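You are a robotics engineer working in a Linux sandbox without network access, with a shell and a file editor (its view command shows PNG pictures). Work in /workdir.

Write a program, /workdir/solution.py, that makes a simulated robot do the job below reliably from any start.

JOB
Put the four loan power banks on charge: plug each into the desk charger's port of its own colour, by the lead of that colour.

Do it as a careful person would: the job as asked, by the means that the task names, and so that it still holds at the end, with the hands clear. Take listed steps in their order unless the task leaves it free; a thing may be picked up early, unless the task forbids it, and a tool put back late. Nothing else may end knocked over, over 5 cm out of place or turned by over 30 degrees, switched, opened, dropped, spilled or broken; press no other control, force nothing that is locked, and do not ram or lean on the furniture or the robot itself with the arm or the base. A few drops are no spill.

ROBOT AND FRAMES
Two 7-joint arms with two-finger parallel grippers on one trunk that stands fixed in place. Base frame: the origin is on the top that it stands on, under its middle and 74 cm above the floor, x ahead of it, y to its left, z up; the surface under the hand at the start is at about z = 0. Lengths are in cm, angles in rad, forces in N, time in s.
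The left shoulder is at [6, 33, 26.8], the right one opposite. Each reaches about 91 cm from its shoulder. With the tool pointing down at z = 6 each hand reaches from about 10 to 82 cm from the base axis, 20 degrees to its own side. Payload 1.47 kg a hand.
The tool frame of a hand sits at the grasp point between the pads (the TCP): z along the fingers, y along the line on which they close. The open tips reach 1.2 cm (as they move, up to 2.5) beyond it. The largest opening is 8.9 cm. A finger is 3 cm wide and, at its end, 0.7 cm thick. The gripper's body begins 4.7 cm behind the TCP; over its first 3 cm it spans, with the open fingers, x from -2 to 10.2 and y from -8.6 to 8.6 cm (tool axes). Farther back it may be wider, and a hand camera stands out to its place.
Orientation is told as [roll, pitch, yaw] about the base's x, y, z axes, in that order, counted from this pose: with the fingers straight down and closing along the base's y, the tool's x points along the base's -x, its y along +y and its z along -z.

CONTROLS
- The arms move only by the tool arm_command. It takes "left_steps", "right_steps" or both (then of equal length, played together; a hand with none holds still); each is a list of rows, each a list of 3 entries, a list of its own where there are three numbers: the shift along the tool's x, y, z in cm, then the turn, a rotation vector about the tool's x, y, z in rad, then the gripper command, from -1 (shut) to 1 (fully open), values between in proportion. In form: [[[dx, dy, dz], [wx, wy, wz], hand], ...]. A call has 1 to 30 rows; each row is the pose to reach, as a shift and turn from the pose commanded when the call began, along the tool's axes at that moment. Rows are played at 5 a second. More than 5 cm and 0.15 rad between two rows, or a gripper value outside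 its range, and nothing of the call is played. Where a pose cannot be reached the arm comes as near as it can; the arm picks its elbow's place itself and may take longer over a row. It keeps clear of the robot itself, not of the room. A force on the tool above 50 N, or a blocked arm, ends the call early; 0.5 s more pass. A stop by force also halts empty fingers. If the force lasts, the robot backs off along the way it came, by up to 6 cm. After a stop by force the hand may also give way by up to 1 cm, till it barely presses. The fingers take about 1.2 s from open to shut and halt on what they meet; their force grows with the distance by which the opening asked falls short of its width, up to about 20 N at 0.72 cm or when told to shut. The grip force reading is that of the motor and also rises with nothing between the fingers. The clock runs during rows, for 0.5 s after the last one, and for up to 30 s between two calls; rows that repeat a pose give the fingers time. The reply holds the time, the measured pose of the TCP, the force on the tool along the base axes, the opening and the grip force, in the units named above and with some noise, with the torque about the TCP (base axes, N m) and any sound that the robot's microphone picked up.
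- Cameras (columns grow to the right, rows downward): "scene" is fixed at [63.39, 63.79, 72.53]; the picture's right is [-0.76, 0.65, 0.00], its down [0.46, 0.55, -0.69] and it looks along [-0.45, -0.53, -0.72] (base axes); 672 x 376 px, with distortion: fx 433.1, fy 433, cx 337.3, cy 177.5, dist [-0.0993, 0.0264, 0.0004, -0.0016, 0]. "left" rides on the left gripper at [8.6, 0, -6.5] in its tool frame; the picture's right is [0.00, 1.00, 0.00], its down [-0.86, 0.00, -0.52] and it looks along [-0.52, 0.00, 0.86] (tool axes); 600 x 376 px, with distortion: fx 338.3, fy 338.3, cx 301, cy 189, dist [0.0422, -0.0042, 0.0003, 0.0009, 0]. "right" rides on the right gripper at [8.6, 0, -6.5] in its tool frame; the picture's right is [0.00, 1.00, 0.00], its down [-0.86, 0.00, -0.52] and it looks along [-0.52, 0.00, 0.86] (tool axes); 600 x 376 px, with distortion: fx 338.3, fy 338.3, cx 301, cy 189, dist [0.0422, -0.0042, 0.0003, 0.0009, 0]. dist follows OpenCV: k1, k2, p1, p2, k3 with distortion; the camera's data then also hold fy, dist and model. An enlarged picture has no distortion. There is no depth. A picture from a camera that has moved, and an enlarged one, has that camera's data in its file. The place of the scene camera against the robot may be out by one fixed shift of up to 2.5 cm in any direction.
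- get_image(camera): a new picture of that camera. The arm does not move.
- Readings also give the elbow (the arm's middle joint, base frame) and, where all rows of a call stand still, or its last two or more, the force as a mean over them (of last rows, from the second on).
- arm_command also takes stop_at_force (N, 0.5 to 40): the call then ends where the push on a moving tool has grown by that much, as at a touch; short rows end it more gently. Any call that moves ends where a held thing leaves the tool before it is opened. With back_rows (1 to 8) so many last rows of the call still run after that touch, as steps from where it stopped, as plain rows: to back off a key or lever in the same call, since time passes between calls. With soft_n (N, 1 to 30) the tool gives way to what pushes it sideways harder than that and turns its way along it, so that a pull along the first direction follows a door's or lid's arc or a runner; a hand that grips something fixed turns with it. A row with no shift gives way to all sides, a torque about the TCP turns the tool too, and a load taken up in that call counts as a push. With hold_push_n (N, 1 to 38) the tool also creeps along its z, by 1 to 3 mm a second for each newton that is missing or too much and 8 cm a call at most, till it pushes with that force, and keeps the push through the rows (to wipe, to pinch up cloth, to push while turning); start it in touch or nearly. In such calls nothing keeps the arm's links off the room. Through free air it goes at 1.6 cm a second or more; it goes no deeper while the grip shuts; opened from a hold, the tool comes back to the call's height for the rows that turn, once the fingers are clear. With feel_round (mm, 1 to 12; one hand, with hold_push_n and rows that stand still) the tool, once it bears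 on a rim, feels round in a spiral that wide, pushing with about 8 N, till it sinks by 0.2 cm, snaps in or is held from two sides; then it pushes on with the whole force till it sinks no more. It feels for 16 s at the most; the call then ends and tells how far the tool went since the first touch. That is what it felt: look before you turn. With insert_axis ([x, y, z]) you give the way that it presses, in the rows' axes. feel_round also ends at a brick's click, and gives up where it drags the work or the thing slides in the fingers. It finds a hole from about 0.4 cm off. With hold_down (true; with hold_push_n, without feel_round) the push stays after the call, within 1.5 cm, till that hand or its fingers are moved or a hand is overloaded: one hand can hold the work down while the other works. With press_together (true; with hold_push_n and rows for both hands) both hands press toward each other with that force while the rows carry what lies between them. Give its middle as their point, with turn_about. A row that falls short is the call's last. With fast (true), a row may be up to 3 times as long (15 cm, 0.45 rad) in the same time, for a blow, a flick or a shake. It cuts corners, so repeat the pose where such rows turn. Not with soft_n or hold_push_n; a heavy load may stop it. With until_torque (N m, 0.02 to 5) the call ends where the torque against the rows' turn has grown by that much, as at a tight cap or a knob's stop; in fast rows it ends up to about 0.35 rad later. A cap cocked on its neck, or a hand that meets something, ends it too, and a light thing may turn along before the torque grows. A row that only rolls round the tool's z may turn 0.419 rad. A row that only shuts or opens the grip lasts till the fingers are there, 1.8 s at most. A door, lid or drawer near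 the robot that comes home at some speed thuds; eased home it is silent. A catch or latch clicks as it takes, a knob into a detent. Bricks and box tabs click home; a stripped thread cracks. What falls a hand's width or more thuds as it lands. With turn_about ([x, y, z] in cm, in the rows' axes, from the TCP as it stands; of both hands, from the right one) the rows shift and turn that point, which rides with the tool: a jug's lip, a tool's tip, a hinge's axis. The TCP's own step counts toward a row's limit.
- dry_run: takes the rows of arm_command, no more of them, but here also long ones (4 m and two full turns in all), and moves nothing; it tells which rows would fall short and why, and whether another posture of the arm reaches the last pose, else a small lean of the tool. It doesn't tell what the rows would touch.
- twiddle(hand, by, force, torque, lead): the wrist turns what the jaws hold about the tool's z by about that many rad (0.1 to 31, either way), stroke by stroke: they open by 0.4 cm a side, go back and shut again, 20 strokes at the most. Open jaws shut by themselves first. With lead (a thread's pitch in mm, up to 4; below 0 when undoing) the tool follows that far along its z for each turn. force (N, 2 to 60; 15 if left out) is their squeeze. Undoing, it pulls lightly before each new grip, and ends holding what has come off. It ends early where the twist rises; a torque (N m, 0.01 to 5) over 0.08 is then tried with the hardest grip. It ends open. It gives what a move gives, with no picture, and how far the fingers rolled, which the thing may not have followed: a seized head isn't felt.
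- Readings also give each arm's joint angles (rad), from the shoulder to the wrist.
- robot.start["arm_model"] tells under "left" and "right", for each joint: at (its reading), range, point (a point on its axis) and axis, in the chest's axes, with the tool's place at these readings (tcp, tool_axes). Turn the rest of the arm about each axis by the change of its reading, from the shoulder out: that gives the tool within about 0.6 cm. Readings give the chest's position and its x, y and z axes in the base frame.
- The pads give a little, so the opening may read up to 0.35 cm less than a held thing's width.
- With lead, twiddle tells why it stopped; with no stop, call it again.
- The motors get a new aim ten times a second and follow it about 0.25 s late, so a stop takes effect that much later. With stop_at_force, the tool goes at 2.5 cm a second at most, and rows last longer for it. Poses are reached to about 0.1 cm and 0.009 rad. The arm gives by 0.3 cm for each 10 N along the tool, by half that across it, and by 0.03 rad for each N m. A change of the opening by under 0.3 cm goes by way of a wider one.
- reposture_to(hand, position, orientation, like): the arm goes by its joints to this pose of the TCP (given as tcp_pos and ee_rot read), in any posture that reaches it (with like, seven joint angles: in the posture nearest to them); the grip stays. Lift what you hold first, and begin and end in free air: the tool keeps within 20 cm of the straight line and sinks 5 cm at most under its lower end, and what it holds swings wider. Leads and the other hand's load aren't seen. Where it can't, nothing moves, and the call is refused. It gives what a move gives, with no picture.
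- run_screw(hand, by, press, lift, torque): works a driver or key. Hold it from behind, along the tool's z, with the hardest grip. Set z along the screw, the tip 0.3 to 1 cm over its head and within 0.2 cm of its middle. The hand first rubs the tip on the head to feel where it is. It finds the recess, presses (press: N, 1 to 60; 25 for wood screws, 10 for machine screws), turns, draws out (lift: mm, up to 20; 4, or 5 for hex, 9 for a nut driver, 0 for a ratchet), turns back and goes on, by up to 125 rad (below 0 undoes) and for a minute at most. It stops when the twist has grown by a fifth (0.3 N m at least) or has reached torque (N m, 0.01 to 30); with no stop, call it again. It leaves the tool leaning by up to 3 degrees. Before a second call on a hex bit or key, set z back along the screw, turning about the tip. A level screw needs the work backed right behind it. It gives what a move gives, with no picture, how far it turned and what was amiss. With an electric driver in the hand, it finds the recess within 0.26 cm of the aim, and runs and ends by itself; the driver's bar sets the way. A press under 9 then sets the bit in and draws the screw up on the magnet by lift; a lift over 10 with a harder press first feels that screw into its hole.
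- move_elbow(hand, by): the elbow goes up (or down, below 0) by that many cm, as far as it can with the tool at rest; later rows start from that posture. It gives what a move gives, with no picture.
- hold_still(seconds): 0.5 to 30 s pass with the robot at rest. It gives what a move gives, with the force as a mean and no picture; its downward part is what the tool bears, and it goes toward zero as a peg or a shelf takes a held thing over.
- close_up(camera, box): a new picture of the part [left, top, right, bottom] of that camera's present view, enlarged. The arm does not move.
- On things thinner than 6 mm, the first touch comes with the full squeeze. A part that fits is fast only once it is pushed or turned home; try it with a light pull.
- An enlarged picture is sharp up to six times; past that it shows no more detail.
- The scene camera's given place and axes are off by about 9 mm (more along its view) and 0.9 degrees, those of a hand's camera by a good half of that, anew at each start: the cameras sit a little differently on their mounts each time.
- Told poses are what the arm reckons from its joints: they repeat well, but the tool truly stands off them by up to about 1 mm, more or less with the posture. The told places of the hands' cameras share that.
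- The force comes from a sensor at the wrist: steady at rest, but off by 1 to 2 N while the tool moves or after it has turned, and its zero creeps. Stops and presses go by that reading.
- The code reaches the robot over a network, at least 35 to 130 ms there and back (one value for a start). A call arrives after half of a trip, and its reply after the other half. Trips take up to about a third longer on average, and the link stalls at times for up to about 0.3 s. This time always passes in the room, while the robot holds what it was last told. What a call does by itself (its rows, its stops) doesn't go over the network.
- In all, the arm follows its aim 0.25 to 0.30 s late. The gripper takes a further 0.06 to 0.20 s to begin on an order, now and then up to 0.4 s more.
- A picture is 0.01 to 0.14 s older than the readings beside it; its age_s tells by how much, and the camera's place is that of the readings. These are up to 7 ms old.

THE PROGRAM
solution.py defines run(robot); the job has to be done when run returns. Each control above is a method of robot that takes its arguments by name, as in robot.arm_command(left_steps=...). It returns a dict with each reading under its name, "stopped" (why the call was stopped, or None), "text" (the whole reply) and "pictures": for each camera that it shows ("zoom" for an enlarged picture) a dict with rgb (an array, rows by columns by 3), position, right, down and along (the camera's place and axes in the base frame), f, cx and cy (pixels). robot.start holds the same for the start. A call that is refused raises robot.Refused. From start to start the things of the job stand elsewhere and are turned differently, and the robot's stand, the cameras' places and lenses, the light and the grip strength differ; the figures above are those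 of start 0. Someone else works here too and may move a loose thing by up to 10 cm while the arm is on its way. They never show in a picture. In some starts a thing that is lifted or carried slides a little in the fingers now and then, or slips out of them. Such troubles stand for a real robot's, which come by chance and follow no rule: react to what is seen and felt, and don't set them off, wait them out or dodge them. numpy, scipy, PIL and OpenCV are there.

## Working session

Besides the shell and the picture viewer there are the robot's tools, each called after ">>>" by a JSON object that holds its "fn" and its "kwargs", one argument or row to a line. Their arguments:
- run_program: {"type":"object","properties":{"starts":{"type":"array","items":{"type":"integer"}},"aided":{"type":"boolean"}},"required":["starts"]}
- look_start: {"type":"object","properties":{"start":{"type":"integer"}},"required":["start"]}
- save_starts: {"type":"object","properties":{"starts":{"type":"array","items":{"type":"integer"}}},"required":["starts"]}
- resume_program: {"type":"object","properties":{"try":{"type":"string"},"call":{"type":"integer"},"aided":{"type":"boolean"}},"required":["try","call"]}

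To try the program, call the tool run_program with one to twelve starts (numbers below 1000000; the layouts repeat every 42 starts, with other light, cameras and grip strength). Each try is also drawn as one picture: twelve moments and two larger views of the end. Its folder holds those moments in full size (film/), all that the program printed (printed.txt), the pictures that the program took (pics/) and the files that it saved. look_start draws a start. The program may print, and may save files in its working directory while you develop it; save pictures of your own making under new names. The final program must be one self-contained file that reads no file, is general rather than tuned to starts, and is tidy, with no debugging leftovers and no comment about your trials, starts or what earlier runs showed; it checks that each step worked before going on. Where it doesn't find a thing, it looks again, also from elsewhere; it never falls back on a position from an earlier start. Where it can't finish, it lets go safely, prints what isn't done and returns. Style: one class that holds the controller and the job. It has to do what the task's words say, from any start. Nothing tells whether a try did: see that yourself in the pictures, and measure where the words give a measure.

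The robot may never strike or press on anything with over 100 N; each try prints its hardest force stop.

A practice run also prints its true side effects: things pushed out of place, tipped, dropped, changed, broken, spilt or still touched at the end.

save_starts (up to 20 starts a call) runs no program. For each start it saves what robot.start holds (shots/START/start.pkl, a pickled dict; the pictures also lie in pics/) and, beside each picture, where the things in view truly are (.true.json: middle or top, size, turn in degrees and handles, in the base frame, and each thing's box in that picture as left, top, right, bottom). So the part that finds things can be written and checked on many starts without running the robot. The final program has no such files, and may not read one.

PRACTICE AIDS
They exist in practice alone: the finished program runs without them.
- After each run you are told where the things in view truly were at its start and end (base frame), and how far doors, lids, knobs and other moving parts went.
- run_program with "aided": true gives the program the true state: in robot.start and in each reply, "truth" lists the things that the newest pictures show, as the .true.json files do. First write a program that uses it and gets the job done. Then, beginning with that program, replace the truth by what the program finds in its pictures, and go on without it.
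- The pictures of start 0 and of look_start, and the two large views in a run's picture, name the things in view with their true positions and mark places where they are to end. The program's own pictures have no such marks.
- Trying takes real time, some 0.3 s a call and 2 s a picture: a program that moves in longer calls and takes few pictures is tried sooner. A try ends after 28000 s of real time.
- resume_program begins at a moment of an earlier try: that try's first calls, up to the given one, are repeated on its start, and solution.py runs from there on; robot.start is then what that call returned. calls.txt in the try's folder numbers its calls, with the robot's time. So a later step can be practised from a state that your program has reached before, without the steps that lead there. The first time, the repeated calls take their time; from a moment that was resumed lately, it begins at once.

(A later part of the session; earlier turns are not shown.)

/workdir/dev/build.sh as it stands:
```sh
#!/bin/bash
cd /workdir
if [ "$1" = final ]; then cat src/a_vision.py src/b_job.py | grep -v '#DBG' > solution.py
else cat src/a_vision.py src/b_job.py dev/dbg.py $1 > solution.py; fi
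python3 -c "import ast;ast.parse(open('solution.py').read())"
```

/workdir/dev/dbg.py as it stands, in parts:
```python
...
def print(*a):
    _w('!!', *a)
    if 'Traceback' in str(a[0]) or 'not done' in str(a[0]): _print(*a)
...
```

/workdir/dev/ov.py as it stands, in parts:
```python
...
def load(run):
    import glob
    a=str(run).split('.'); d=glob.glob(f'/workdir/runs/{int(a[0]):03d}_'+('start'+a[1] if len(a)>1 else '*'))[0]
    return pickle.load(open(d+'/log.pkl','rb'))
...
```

```bash
cd /workdir && python3 dev/story.py 54 | cut -c1-260; python3 - <<'E'
import pickle,glob,re
for d in sorted(glob.glob('runs/054_*')):
    c=pickle.load(open(d+'/log.pkl','rb'))['calls']
    L=open(d+'/notes.txt').read().splitlines()
    for i,l in enumerate(L):
        if 'slide out' in l:
            n=int(re.match(r'\[(\d+)',l)[1]);w=l.replace('[',' ').replace(']',' ').split()
            col,kind,x=w[4],w[5],float(w[6])
            st=next(r for nm,k,r,_ in c[n:] if k.get('stop_at_force')==12)
            h='left' if 'left' in l else 'right'
            nx=next((m for m in L[i+1:] if f'spot {col}' in m and kind in m),'')
            x2=float(nx.split(kind)[1].replace('[',' ').split()[0])
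            print(d[14:],col,kind,x,'->',x2,st[h+'_force'],st['stopped'])
E
```

```text
start129573 458s: rs | rw | 112:slide yw | yw | ys | 200:gs R x0.8 o1.28 LAY | gw | gs | 285:bw L x0.8 o1.6 LAY | bs | bw
start279846 423s: rs | rw | ys | 154:slide yw | 187:yw R x0.8 r-0.07 z0.7 o1.6 IN | gw | 243:gs R x0.8 r-0.21 z0.3 o1.28 IN | 269:bw L x0.8 o1.6 LAY | bs | bw
start295919 540s: 71:rw L x0.8 o1.6 LAY | 80:slide rs | rs | rw | 167:yw R x-1.4 o1.6 LAY | yw | ys | 260:gs R x0.8 o1.27 LAY | gw | gs | 345:bw L x0.8 o1.6 LAY | 379:bs L x0.8 r-0.19 z0.3 o1.23 IN | bw
start344695 483s: 70:rs L x-1.4 o1.25 LAY | rs | rw | 138:slide yw | yw | 198:ys R x0.8 r-0.16 z0.3 o1.25 IN | 220:gw R x0.8 o1.61 LAY | gw | gs | bs | bw
start409071 526s: rw | 92:slide rs | rs | 156:ys R x0.8 r-0.26 z0.2 o1.28 IN | yw | 211:gs R x0.8 o1.25 LAY | gw | 270:gs R x0.8 r-0.20 z0.2 o1.25 IN | 296:bw L x0.8 r0.22 z0.6 o1.6 LAY | 323:bs L x0.8 r0.21 z0.4 o1.28 LAY | 354:bs R x0.8 r0.20 z0.1 o1.28 IN |
start561448 479s: 71:rw L x0.8 o1.6 LAY | rs | rw | yw | ys | 221:gs R x0.8 o1.28 LAY | gw | gs | 313:bw L x0.8 o1.6 LAY | 346:bs L x0.8 r-0.20 z0.4 o1.28 IN | bw
start569927 510s: 69:rw L x0.8 o1.61 LAY | 78:slide rs | rs | rw | 147:slide yw | yw | 207:ys R x0.8 r-0.21 z0.4 o1.27 IN | 232:gs R x0.8 r0.21 z0.3 o1.25 LAY | gw | gs | 318:bw L x0.8 o1.61 LAY | 351:bs L x0.8 r-0.23 z0.4 o1.25 IN | bw
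start634221 464s: rs | rw | ys | 140:slide yw | yw | 200:gs R x0.8 r-0.15 z0.3 o1.28 LAY | gw | gs | 286:bw L x0.8 o1.59 LAY | 319:bs L x0.8 r0.24 z0.5 o1.24 IN | bw
start700435 497s: 69:rs L x-1.4 o1.29 LAY | rs | rw | 138:slide yw | yw | ys | 220:gw R x0.8 o1.59 LAY | gw | gs | 309:bs R x0.8 r0.24 z0.1 o1.29 IN | bw
start844200 385s: rs | rw | ys | 168:yw R x0.8 r-0.17 z0.9 o1.64 IN | gw | 224:gs R x0.8 r-0.19 z0.3 o1.28 IN | 250:bw L x0.8 o1.6 LAY | bs | bw
start874007 556s: 72:rw L x0.8 o1.58 LAY | 81:slide rs | rs | rw | 160:slide yw | 171:slide yw | yw | ys | 256:gs R x0.8 o1.3 LAY | gw | gs | 342:bw L x0.8 o1.58 LAY | bs | bw
start934038 423s: rs | rw | ys | 162:yw R x2.0 o1.65 LAY | yw | gw | 249:gs R x0.8 r-0.16 z0.2 o1.28 IN | 275:bw L x0.8 o1.61 LAY | bs | bw
129573 yellow wide 39.243 -> 36.514 [3.3, -0.2, 4.4] None
279846 yellow wide 39.036 -> 35.648 [2.7, -0.1, 4.5] None
295919 red small 39.623 -> 36.937 [2.6, -0.1, 4.2] None
344695 yellow wide 39.333 -> 36.712 [2.3, -0.6, 3.6] None
409071 red small 39.377 -> 35.774 [1.9, -0.3, 5.2] None
569927 red small 39.592 -> 36.383 [2.5, 0.2, 4.5] None
569927 yellow wide 38.752 -> 35.818 [2.9, -0.2, 5.3] None
634221 yellow wide 39.393 -> 36.109 [2.6, -0.6, 4.4] None
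700435 yellow wide 39.381 -> 36.251 [1.9, 0.6, 4.8] None
874007 red small 39.544 -> 36.476 [2.1, 0.0, 4.2] None
874007 yellow wide 38.791 -> 38.826 [-2.0, -1.0, 6.3] stopped in row 2 (right hand): the force on the tool changed by as much as was asked; the commanded pose now lies on the row's line, as far along as the tool got
874007 yellow wide 38.826 -> 35.932 [3.0, -0.6, 4.9] None
```

```bash
cd /workdir && cp -r src src_054 && dev/build.sh final && python3 dev/lint.py; grep -n "DBG\|note(\|open(\|pickle" solution.py; wc -l solution.py; md5sum solution.py; cp solution.py dev/final_055.py; grep -n '#' solution.py | grep -v -- '-----' | cut -c1-150; for n in 418124 580823 403792 698153 585490 830193 61626 8209 515966 866109 635967 521639 260233 468987 455482 47031 433603 119358 185101 63446 383231 61413 546853 420002; do ls -d runs/*start$n shots/$n 2>/dev/null; done
```

```text
unused top ['run']
unused methods ['__init__']
unused attrs []
unknown self set()
recover undefined {'reason'}
managed undefined {'reason'}
long []
1590 solution.py
14271f9ba634f67429bcaa95474459e8  solution.py
23:# Log ratios (red to green, blue to green) of white, and of each colour against it.
27:# Half sizes of a plug's body, the length of its metal shell, and the half
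28:# sizes of the dark mouth of the port that takes it.
37:LEAD_SPAN = 30.0        # how far apart a lead's plugs get without a pull on the cord
38:TAUT = 6.0              # N: a pull on a cord that ends a move before a plug comes out of its port
40:SKEW = (0.1, 0.055)     # pitch and yaw beyond which a plug sits askew in its port
43:# The rack, in a frame at the middle of the charger's row of ports, x inward.
54:# Front, half width and top of the charger, the row of banks, the base and the clamps.
57:# The hand, in a frame at the TCP: x away from its camera, z up the fingers.
63:# Heights above the fingertips, and how thick a finger with its linkage is there.
66:GRIP_PLAY = 1.1         # the fingers come down this much wider than a plug
68:PORT_OPENING = 2.5      # as far as the plugs in the next ports let the fingers open
69:DESK_GRIP = 2.62        # height of the TCP with the fingertips just off the desk
70:GRIP_DEPTH = 2.2        # a held plug's axis lies this far below the TCP
71:OVERHANG = 0.45         # and its body juts out of the fingers by this much
72:# Grips, as shifts along a plug: the one for plugging in, then by its nose and by its rear.
74:PAD_GIVE = 0.1          # by which a held plug gives way when its tip meets something
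75:HANDOVER_GAP = 0.3      # between the fingers of two hands that hold one plug
77:REACH = (19.0, 68.0)    # of an upright hand at desk level, from its shoulder
78:ELBOW_HELP = 0.5        # rad by which the elbow may extend the wrist's range
79:ARM_GIVE = 0.07         # cm of extra travel for each newton that a push is to reach
83:HANDOVER_PLACE = (-11.5, 7.3)       # x and z in the rack's frame
84:TOWING_LANE = -23.5     # x in the rack's frame
85:CORD_ZONE = 10.0        # a plugged-in cord hangs above the desk this far out from its port
86:STANDOFF = 2.3          # from plug tip to port while the grip is measured
87:LOOKOUTS = ((-6, 20), (-13, 7), (1, 33), (1, 7))    # in the rack's frame, to a hand's own side
88:ATTEMPTS = 10           # at one lead in a row
89:PATIENCE = 3            # of them may fail
91:# Offsets, to the hand's own side and upward, at which a port is tried in turn.
317:    # Each view gets a small shift of its own, for the arm's error in that posture.
464:    # A plug seldom stands on its edge, so that has to fit clearly better.
510:    # Colour that sets in again farther ahead belongs to the rack.
512:    shoulders, spine = ndimage.grey_closing([shoulders, spine], (1, 25))    # bridges highlights
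516:    # The fingers centre the plug, so a sideways offset is believed only in part.
591:        # Other cords hide too much of its outline.
706:        self.ports = {}         # (colour, kind): the port's place along the rack
707:        self.last_seen = {}     # (colour, kind): where the plug lay
708:        self.cords = {}         # colour: desk points that the lead covered in the last overview
709:        self.bad_places = defaultdict(list)     # (colour, kind): where the plug lay awkwardly
710:        self.following = set()  # plugs that have lain behind their mates on the way to the ports
712:        self.squared = set()    # plugs that were set straight in their ports, and may lean within the play
713:        self.served = set()     # colours that have had their turn in this round
714:        self.loose = {}         # (colour, kind): pose of a plug that is not home in its port
715:        self.goes = Counter()                   # (colour, kind): how often the plug was gone for
716:        self.misses = Counter()                 # (colour, kind): failed goes since the last good one
717:        self.held = None        # the grip, while a lead is in the fingers
1110:        # A plug that is to follow its mate stays behind it.
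1133:                # As the plug is let go, its cord turns it back some way.
1153:            # A pinched cord would be dragged along, and pull out a plug that it leads to.
1250:            # A finger stood on something. Closer to the plug it may get past.
1290:        # A bent cord would stay wedged between fingers that open only a little.
1325:        lowest = min(height, 2 * PLUGS[plug.kind].half[2] + FINGER_REACH) - 0.45     # it may roll flat
1329:        # The plug follows for less than half of the stroke.
1339:                self.connect(colour)    # which takes its cord off this plug
1354:                # A wide berth, a little past the port, leaves the trailing plug clear of the cords.
1421:        # An arm that reaches across swerves outward as it pushes, so it aims a little short.
1436:            # Where the tip met the face tells how far the plug really juts out.
```

```bash
cd /workdir && md5sum solution.py dev/final_055.py && ls runs | sed 's/_.*//' | sort -u | tail -3
```

```text
14271f9ba634f67429bcaa95474459e8  solution.py
14271f9ba634f67429bcaa95474459e8  dev/final_055.py
052
053
054
```

>>> {"fn": "run_program", "kwargs": {
  "starts": [418124,580823,403792,698153,585490,830193,61626,8209,515966,866109,635967,521639]
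}}

```text
start 418124: the program ran to its end; ended at 454 s after 361 calls; force stops 0; side effects: none; picture: runs/055_start418124/film.png
truly, at the start (base frame, cm): blue charging lead middle [25.3, 35.3, 0.2]; wide blue plug middle [36.9, 32.2, 0.5], turned -120.0 degrees; small blue plug middle [33.8, 27.0, 0.4], turned -120.0 degrees; red charging lead middle [25.9, -1.2, 0.2]; wide red plug middle [27.3, 10.7, 0.5], turned -25.0 degrees; small red plug middle [33.0, 8.4, 0.4], turned -21.0 degrees; yellow charging lead middle [28.5, -1.0, 0.3]; wide yellow plug middle [31.5, -12.7, 0.5], turned 176.0 degrees; small yellow plug middle [25.5, -12.4, 0.5], turned -179.0 degrees; small green plug middle [32.3, -47.1, 0.4], turned -68.0 degrees
truly, at the end (base frame, cm): blue charging lead middle [30.3, -10.1, 1.8]; wide blue plug middle [41.8, -5.1, 4.2], turned -90.0 degrees; small blue plug middle [41.6, -14.5, 4.2], turned -90.0 degrees; red charging lead middle [34.9, 9.9, 1.9]; wide red plug middle [41.8, 1.7, 4.2], turned -90.0 degrees; small red plug middle [41.6, 23.5, 4.2], turned -90.0 degrees; yellow charging lead middle [32.1, 9.8, 2.5]; wide yellow plug middle [41.8, 5.1, 4.2], turned -90.0 degrees; small yellow plug middle [41.6, 14.5, 4.2], turned -90.0 degrees; green charging lead middle [30.7, -12.5, 1.7]; wide green plug middle [41.8, -1.7, 4.2], turned -90.0 degrees; small green plug middle [41.6, -23.5, 4.2], turned -90.0 degrees
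all four power banks are on charge

start 580823: the program ran to its end; ended at 452 s after 364 calls; force stops 0; side effects: none; picture: runs/055_start580823/film.png
truly, at the start (base frame, cm): blue charging lead middle [23.1, 48.6, 0.2]; wide blue plug middle [34.8, 51.1, 0.5], turned -92.0 degrees; small blue plug middle [34.4, 45.1, 0.4], turned -92.0 degrees; red charging lead middle [36.0, 9.4, 0.3]; wide red plug middle [28.9, 20.0, 0.5], turned 20.0 degrees; small red plug middle [34.6, 21.9, 0.4], turned 20.0 degrees; yellow charging lead middle [23.3, 12.5, 0.2]; wide yellow plug middle [26.3, 0.9, 0.5], turned 180.0 degrees; small yellow plug middle [20.3, 1.1, 0.4], turned 180.0 degrees; green charging lead middle [38.1, -33.1, 0.2]; wide green plug middle [48.0, -26.4, 0.5], turned -71.0 degrees; small green plug middle [49.9, -32.1, 0.4], turned -71.0 degrees
truly, at the end (base frame, cm): blue charging lead middle [30.3, -0.2, 1.8]; wide blue plug middle [41.8, 4.9, 4.2], turned -90.0 degrees; small blue plug middle [41.6, -4.5, 4.2], turned -90.0 degrees; red charging lead middle [37.0, 18.0, 2.0]; wide red plug middle [41.8, 11.7, 4.2], turned -90.0 degrees; small red plug middle [41.6, 33.5, 4.2], turned -90.0 degrees; yellow charging lead middle [32.5, 21.0, 2.1]; wide yellow plug middle [41.8, 15.1, 4.2], turned -90.0 degrees; small yellow plug middle [41.6, 24.5, 4.2], turned -90.0 degrees; green charging lead middle [30.7, -2.5, 1.6]; wide green plug middle [41.8, 8.3, 4.2], turned -90.0 degrees; small green plug middle [41.6, -13.5, 4.2], turned -90.0 degrees
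all four power banks are on charge

start 403792: the program ran to its end; ended at 466 s after 367 calls; force stops 0; side effects: none; picture: runs/055_start403792/film.png
truly, at the start (base frame, cm): blue charging lead middle [31.7, 45.3, 0.2]; wide blue plug middle [42.7, 40.4, 0.5], turned -128.0 degrees; small blue plug middle [38.8, 35.8, 0.4], turned -128.0 degrees; red charging lead middle [34.1, -6.4, 0.2]; wide red plug middle [30.2, 1.8, 0.5], turned 37.0 degrees; small red plug middle [35.1, 5.3, 0.4], turned 37.0 degrees; yellow charging lead middle [33.2, -18.5, 0.2]; wide yellow plug middle [32.8, -30.5, 0.5], turned 163.0 degrees; small yellow plug middle [27.1, -28.6, 0.4], turned 163.0 degrees; green charging lead middle [25.7, -36.5, 0.2]; wide green plug middle [38.5, -36.1, 0.5], turned -122.0 degrees; small green plug middle [35.2, -41.2, 0.4], turned -122.0 degrees
truly, at the end (base frame, cm): blue charging lead middle [30.3, -15.1, 1.9]; wide blue plug middle [41.8, -10.1, 4.2], turned -90.0 degrees; small blue plug middle [41.6, -19.5, 4.2], turned -90.0 degrees; red charging lead middle [38.5, 4.1, 2.0]; wide red plug middle [41.8, -3.3, 4.2], turned -90.0 degrees; small red plug middle [41.6, 18.5, 4.2], turned -90.0 degrees; yellow charging lead middle [32.1, 4.8, 1.9]; wide yellow plug middle [41.8, 0.1, 4.2], turned -90.0 degrees; small yellow plug middle [41.6, 9.5, 4.2], turned -90.0 degrees; green charging lead middle [30.8, -19.5, 1.7]; wide green plug middle [41.8, -6.7, 4.2], turned -90.0 degrees; small green plug middle [41.6, -28.5, 4.2], turned -90.0 degrees
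all four power banks are on charge

start 698153: the program ran to its end; ended at 569 s after 442 calls; force stops 0; side effects: none; picture: runs/055_start698153/film.png
truly, at the start (base frame, cm): blue charging lead middle [42.0, 36.7, 0.2]; wide blue plug middle [49.7, 45.9, 0.5], turned -55.0 degrees; small blue plug middle [53.0, 40.9, 0.4], turned -55.0 degrees; red charging lead middle [33.2, -2.4, 0.2]; wide red plug middle [34.1, 9.5, 0.5], turned -19.0 degrees; small red plug middle [39.7, 7.4, 0.4], turned -19.0 degrees; yellow charging lead middle [36.3, -15.6, 0.2]; wide yellow plug middle [38.7, -27.9, 0.5], turned 176.0 degrees; small yellow plug middle [32.7, -27.3, 0.4], turned 176.0 degrees; green charging lead middle [33.2, -39.2, 0.2]; wide green plug middle [44.3, -43.5, 0.5], turned -126.0 degrees; small green plug middle [40.7, -48.3, 0.4], turned -126.0 degrees
truly, at the end (base frame, cm): blue charging lead middle [30.3, -10.2, 1.8]; wide blue plug middle [41.8, -5.1, 4.2], turned -90.0 degrees; small blue plug middle [41.6, -14.6, 4.2], turned -90.0 degrees; red charging lead middle [33.5, 9.7, 2.7]; wide red plug middle [41.8, 1.7, 4.2], turned -90.0 degrees; small red plug middle [41.6, 23.5, 4.2], turned -90.0 degrees; yellow charging lead middle [31.7, 10.2, 2.1]; wide yellow plug middle [41.8, 5.1, 4.2], turned -90.0 degrees; small yellow plug middle [41.6, 14.5, 4.2], turned -90.0 degrees; green charging lead middle [30.7, -12.6, 1.6]; wide green plug middle [41.8, -1.7, 4.2], turned -90.0 degrees; small green plug middle [41.6, -23.5, 4.2], turned -90.0 degrees
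all four power banks are on charge

start 585490: the program ran to its end; ended at 459 s after 374 calls; force stops 0; side effects: none; picture: runs/055_start585490/film.png
truly, at the start (base frame, cm): blue charging lead middle [28.6, 41.8, 0.2]; wide blue plug middle [40.5, 40.8, 0.5], turned -110.0 degrees; small blue plug middle [38.3, 35.2, 0.4], turned -110.0 degrees; red charging lead middle [31.5, 7.5, 0.2]; wide red plug middle [25.5, 18.1, 0.5], turned 11.0 degrees; small red plug middle [32.2, 19.3, 0.4], turned 19.0 degrees; yellow charging lead middle [34.8, 2.6, 0.4]; wide yellow plug middle [38.2, -7.8, 0.5], turned -177.0 degrees; small yellow plug middle [32.9, -9.7, 0.4], turned -179.0 degrees; green charging lead middle [34.3, -40.3, 0.2]; wide green plug middle [45.8, -43.5, 0.5], turned -120.0 degrees; small green plug middle [42.6, -48.6, 0.4], turned -120.0 degrees
truly, at the end (base frame, cm): blue charging lead middle [30.3, -10.1, 1.8]; wide blue plug middle [41.8, -5.1, 4.2], turned -90.0 degrees; small blue plug middle [41.6, -14.5, 4.2], turned -90.0 degrees; red charging lead middle [34.5, 10.0, 2.0]; wide red plug middle [41.8, 1.7, 4.2], turned -90.0 degrees; small red plug middle [41.6, 23.5, 4.2], turned -90.0 degrees; yellow charging lead middle [36.5, 12.9, 4.2]; wide yellow plug middle [41.8, 5.1, 4.2], turned 90.0 degrees; small yellow plug middle [41.6, 14.5, 4.2], turned -90.0 degrees; green charging lead middle [30.7, -12.5, 1.6]; wide green plug middle [41.8, -1.7, 4.2], turned -90.0 degrees; small green plug middle [41.6, -23.5, 4.2], turned -90.0 degrees
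all four power banks are on charge

start 830193: the program ran to its end; ended at 469 s after 368 calls; force stops 0; side effects: none; picture: runs/055_start830193/film.png
truly, at the start (base frame, cm): blue charging lead middle [44.4, 49.2, 0.2]; wide blue plug middle [55.3, 54.1, 0.5], turned -80.0 degrees; small blue plug middle [56.1, 48.1, 0.4], turned -80.0 degrees; red charging lead middle [34.6, 14.4, 0.2]; wide red plug middle [28.8, 24.9, 0.5], turned 14.0 degrees; small red plug middle [34.7, 26.2, 0.4], turned 14.0 degrees; yellow charging lead middle [34.3, 7.2, 0.4]; wide yellow plug middle [39.2, 0.6, 0.5], turned 149.0 degrees; small yellow plug middle [34.1, 3.8, 0.4], turned 149.0 degrees; green charging lead middle [33.0, -23.0, 0.2]; wide green plug middle [44.5, -26.5, 0.5], turned -122.0 degrees; small green plug middle [41.2, -31.5, 0.4], turned -122.0 degrees
truly, at the end (base frame, cm): blue charging lead middle [30.3, -0.2, 1.8]; wide blue plug middle [41.8, 4.9, 4.2], turned -90.0 degrees; small blue plug middle [41.6, -4.5, 4.2], turned -90.0 degrees; red charging lead middle [34.0, 19.9, 2.4]; wide red plug middle [41.8, 11.7, 4.2], turned -90.0 degrees; small red plug middle [41.6, 33.5, 4.2], turned -90.0 degrees; yellow charging lead middle [35.7, 18.2, 2.7]; wide yellow plug middle [41.8, 15.1, 4.2], turned -90.0 degrees; small yellow plug middle [41.6, 24.5, 4.2], turned -90.0 degrees; green charging lead middle [30.7, -2.6, 1.6]; wide green plug middle [41.8, 8.3, 4.2], turned -90.0 degrees; small green plug middle [41.6, -13.5, 4.2], turned -90.0 degrees
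all four power banks are on charge

start 61626: the program ran to its end; ended at 436 s after 365 calls; force stops 0; side effects: none; picture: runs/055_start61626/film.png
truly, at the start (base frame, cm): blue charging lead middle [36.6, 41.2, 0.2]; wide blue plug middle [46.5, 47.9, 0.5], turned -70.0 degrees; small blue plug middle [48.4, 42.2, 0.4], turned -70.0 degrees; red charging lead middle [31.9, 6.2, 0.3]; wide red plug middle [22.8, 14.0, 0.5], turned 35.0 degrees; small red plug middle [27.8, 17.3, 0.4], turned 35.0 degrees; yellow charging lead middle [35.0, -2.5, 0.3]; wide yellow plug middle [30.4, -13.5, 0.5], turned 143.0 degrees; small yellow plug middle [25.7, -9.8, 0.4], turned 143.0 degrees; green charging lead middle [30.0, -47.6, 0.2]; wide green plug middle [40.0, -41.0, 0.5], turned -71.0 degrees; small green plug middle [41.7, -46.7, 0.4], turned -71.0 degrees
truly, at the end (base frame, cm): blue charging lead middle [30.3, -10.1, 1.8]; wide blue plug middle [41.8, -5.1, 4.2], turned -90.0 degrees; small blue plug middle [41.6, -14.5, 4.2], turned -90.0 degrees; red charging lead middle [35.1, 9.7, 1.9]; wide red plug middle [41.8, 1.7, 4.2], turned -90.0 degrees; small red plug middle [41.6, 23.5, 4.2], turned -90.0 degrees; yellow charging lead middle [32.0, 9.9, 2.4]; wide yellow plug middle [41.8, 5.1, 4.2], turned -90.0 degrees; small yellow plug middle [41.6, 14.5, 4.2], turned -90.0 degrees; green charging lead middle [30.7, -12.4, 1.7]; wide green plug middle [41.8, -1.7, 4.2], turned -90.0 degrees; small green plug middle [41.6, -23.5, 4.2], turned -90.0 degrees
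all four power banks are on charge

start 8209: the program ran to its end; ended at 442 s after 359 calls; force stops 0; side effects: none; picture: runs/055_start8209/film.png
truly, at the start (base frame, cm): blue charging lead middle [32.1, 57.3, 0.2]; wide blue plug middle [43.8, 54.6, 0.5], turned -118.0 degrees; small blue plug middle [40.9, 49.4, 0.4], turned -118.0 degrees; red charging lead middle [34.1, 19.0, 0.2]; wide red plug middle [31.1, 30.8, 0.5], turned 2.0 degrees; small red plug middle [37.1, 30.3, 0.4], turned -2.0 degrees; yellow charging lead middle [33.6, 7.5, 0.3]; wide yellow plug middle [33.1, -4.2, 0.5], turned 166.0 degrees; small yellow plug middle [27.5, -2.9, 0.4], turned 166.0 degrees; green charging lead middle [35.4, -33.0, 0.2]; wide green plug middle [47.4, -33.5, 0.5], turned -107.0 degrees; small green plug middle [45.5, -39.1, 0.4], turned -107.0 degrees
truly, at the end (base frame, cm): blue charging lead middle [30.3, -0.2, 1.8]; wide blue plug middle [41.8, 4.9, 4.2], turned -90.0 degrees; small blue plug middle [41.6, -4.5, 4.2], turned -90.0 degrees; red charging lead middle [35.4, 21.5, 2.7]; wide red plug middle [41.8, 11.7, 4.2], turned -90.0 degrees; small red plug middle [41.6, 33.5, 4.2], turned -90.0 degrees; yellow charging lead middle [33.8, 23.5, 2.0]; wide yellow plug middle [41.8, 15.1, 4.2], turned -90.0 degrees; small yellow plug middle [41.6, 24.5, 4.2], turned -90.0 degrees; green charging lead middle [30.7, -2.6, 1.6]; wide green plug middle [41.8, 8.3, 4.2], turned -90.0 degrees; small green plug middle [41.6, -13.5, 4.2], turned -90.0 degrees
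all four power banks are on charge

start 515966: the program ran to its end; ended at 485 s after 392 calls; force stops 0; side effects: none; picture: runs/055_start515966/film.png
truly, at the start (base frame, cm): blue charging lead middle [29.6, 44.7, 0.2]; wide blue plug middle [40.1, 50.4, 0.5], turned -76.0 degrees; small blue plug middle [41.4, 44.5, 0.4], turned -76.0 degrees; red charging lead middle [20.3, 6.8, 0.2]; wide red plug middle [17.1, 18.3, 0.5], turned 1.0 degrees; small red plug middle [23.1, 18.3, 0.4], turned 1.0 degrees; yellow charging lead middle [26.3, -0.5, 0.4]; wide yellow plug middle [33.9, -9.8, 0.5], turned -156.0 degrees; small yellow plug middle [28.4, -12.1, 0.4], turned -156.0 degrees; green charging lead middle [32.6, -34.6, 0.2]; wide green plug middle [44.3, -32.0, 0.5], turned -92.0 degrees; small green plug middle [43.9, -38.0, 0.4], turned -92.0 degrees
truly, at the end (base frame, cm): blue charging lead middle [30.3, -5.1, 1.8]; wide blue plug middle [41.8, -0.1, 4.2], turned -90.0 degrees; small blue plug middle [41.6, -9.5, 4.2], turned -90.0 degrees; red charging lead middle [35.7, 16.3, 2.5]; wide red plug middle [41.8, 6.7, 4.2], turned -90.0 degrees; small red plug middle [41.6, 28.5, 4.2], turned -90.0 degrees; yellow charging lead middle [34.2, 18.8, 1.9]; wide yellow plug middle [41.8, 10.1, 4.2], turned -90.0 degrees; small yellow plug middle [41.6, 19.5, 4.2], turned -90.0 degrees; green charging lead middle [30.7, -7.5, 1.6]; wide green plug middle [41.8, 3.3, 4.2], turned -90.0 degrees; small green plug middle [41.6, -18.5, 4.2], turned -90.0 degrees
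all four power banks are on charge

start 866109: the program ran to its end; ended at 421 s after 358 calls; force stops 0; side effects: none; picture: runs/055_start866109/film.png
truly, at the start (base frame, cm): blue charging lead middle [29.3, 32.7, 0.2]; wide blue plug middle [39.4, 39.1, 0.5], turned -73.0 degrees; small blue plug middle [41.0, 33.3, 0.4], turned -73.0 degrees; red charging lead middle [36.2, -0.6, 0.2]; wide red plug middle [30.5, 8.7, 0.5], turned 34.0 degrees; small red plug middle [35.6, 11.9, 0.4], turned 34.0 degrees; yellow charging lead middle [27.0, -11.8, 0.2]; wide yellow plug middle [25.2, -23.6, 0.5], turned 157.0 degrees; small yellow plug middle [19.8, -21.1, 0.4], turned 157.0 degrees; green charging lead middle [36.3, -50.6, 0.2]; wide green plug middle [43.5, -41.0, 0.5], turned -52.0 degrees; small green plug middle [47.1, -45.8, 0.4], turned -52.0 degrees
truly, at the end (base frame, cm): blue charging lead middle [30.2, -15.0, 1.8]; wide blue plug middle [41.8, -10.1, 4.2], turned -90.0 degrees; small blue plug middle [41.6, -19.5, 4.2], turned -90.0 degrees; red charging lead middle [34.7, 5.0, 3.3]; wide red plug middle [41.8, -3.3, 4.2], turned -90.0 degrees; small red plug middle [41.6, 18.5, 4.2], turned -90.0 degrees; yellow charging lead middle [32.5, 6.2, 2.1]; wide yellow plug middle [41.8, 0.1, 4.2], turned -90.0 degrees; small yellow plug middle [41.6, 9.5, 4.2], turned -90.0 degrees; green charging lead middle [30.7, -17.5, 1.7]; wide green plug middle [41.8, -6.7, 4.2], turned -90.0 degrees; small green plug middle [41.6, -28.5, 4.2], turned -90.0 degrees
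all four power banks are on charge

start 635967: the program ran to its end; ended at 456 s after 377 calls; force stops 0; side effects: none; picture: runs/055_start635967/film.png
truly, at the start (base frame, cm): blue charging lead middle [39.9, 36.7, 0.2]; wide blue plug middle [49.9, 43.3, 0.5], turned -71.0 degrees; small blue plug middle [51.7, 37.5, 0.4], turned -71.0 degrees; red charging lead middle [33.4, 0.3, 0.3]; wide red plug middle [28.4, 11.1, 0.5], turned 12.0 degrees; small red plug middle [34.3, 12.1, 0.4], turned 12.0 degrees; yellow charging lead middle [32.9, -10.3, 0.3]; wide yellow plug middle [39.6, -20.5, 0.5], turned -159.0 degrees; small yellow plug middle [33.8, -21.8, 0.4], turned -164.0 degrees; green charging lead middle [36.4, -40.1, 0.2]; wide green plug middle [48.4, -39.7, 0.5], turned -103.0 degrees; small green plug middle [46.9, -45.5, 0.4], turned -103.0 degrees
truly, at the end (base frame, cm): blue charging lead middle [30.3, -10.0, 1.8]; wide blue plug middle [41.8, -5.1, 4.2], turned -90.0 degrees; small blue plug middle [41.6, -14.5, 4.2], turned -90.0 degrees; red charging lead middle [35.2, 10.1, 2.4]; wide red plug middle [41.8, 1.7, 4.2], turned -90.0 degrees; small red plug middle [41.6, 23.5, 4.2], turned -90.0 degrees; yellow charging lead middle [34.2, 9.4, 2.1]; wide yellow plug middle [41.8, 5.1, 4.2], turned -90.0 degrees; small yellow plug middle [41.6, 14.5, 4.2], turned -90.0 degrees; green charging lead middle [30.7, -12.5, 1.6]; wide green plug middle [41.8, -1.7, 4.2], turned -90.0 degrees; small green plug middle [41.6, -23.5, 4.2], turned -90.0 degrees
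all four power banks are on charge

start 521639: the program ran to its end; ended at 456 s after 363 calls; force stops 0; side effects: none; picture: runs/055_start521639/film.png
truly, at the start (base frame, cm): blue charging lead middle [22.7, 30.6, 0.2]; wide blue plug middle [34.6, 29.3, 0.5], turned -111.0 degrees; small blue plug middle [32.3, 23.7, 0.4], turned -111.0 degrees; red charging lead middle [27.0, 3.0, 0.2]; wide red plug middle [30.3, 14.5, 0.5], turned -31.0 degrees; small red plug middle [35.4, 11.3, 0.4], turned -31.0 degrees; yellow charging lead middle [36.6, -20.0, 0.2]; wide yellow plug middle [39.7, -32.5, 0.5], turned 159.0 degrees; small yellow plug middle [34.2, -30.2, 0.4], turned 159.0 degrees; green charging lead middle [26.6, -52.4, 0.2]; wide green plug middle [33.9, -42.9, 0.5], turned -52.0 degrees; small green plug middle [37.5, -47.7, 0.4], turned -52.0 degrees
truly, at the end (base frame, cm): blue charging lead middle [30.2, -14.3, 1.8]; wide blue plug middle [41.8, -10.1, 4.2], turned -90.0 degrees; small blue plug middle [41.6, -19.5, 4.2], turned -90.0 degrees; red charging lead middle [36.1, 6.1, 3.1]; wide red plug middle [41.8, -3.3, 4.2], turned -90.0 degrees; small red plug middle [41.6, 18.5, 4.2], turned -90.0 degrees; yellow charging lead middle [33.0, 0.7, 2.6]; wide yellow plug middle [41.8, 0.1, 4.2], turned -90.0 degrees; small yellow plug middle [41.6, 9.5, 4.2], turned -90.0 degrees; green charging lead middle [30.7, -17.5, 1.6]; wide green plug middle [41.8, -6.7, 4.2], turned -90.0 degrees; small green plug middle [41.6, -28.5, 4.2], turned -90.0 degrees
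all four power banks are on charge
```

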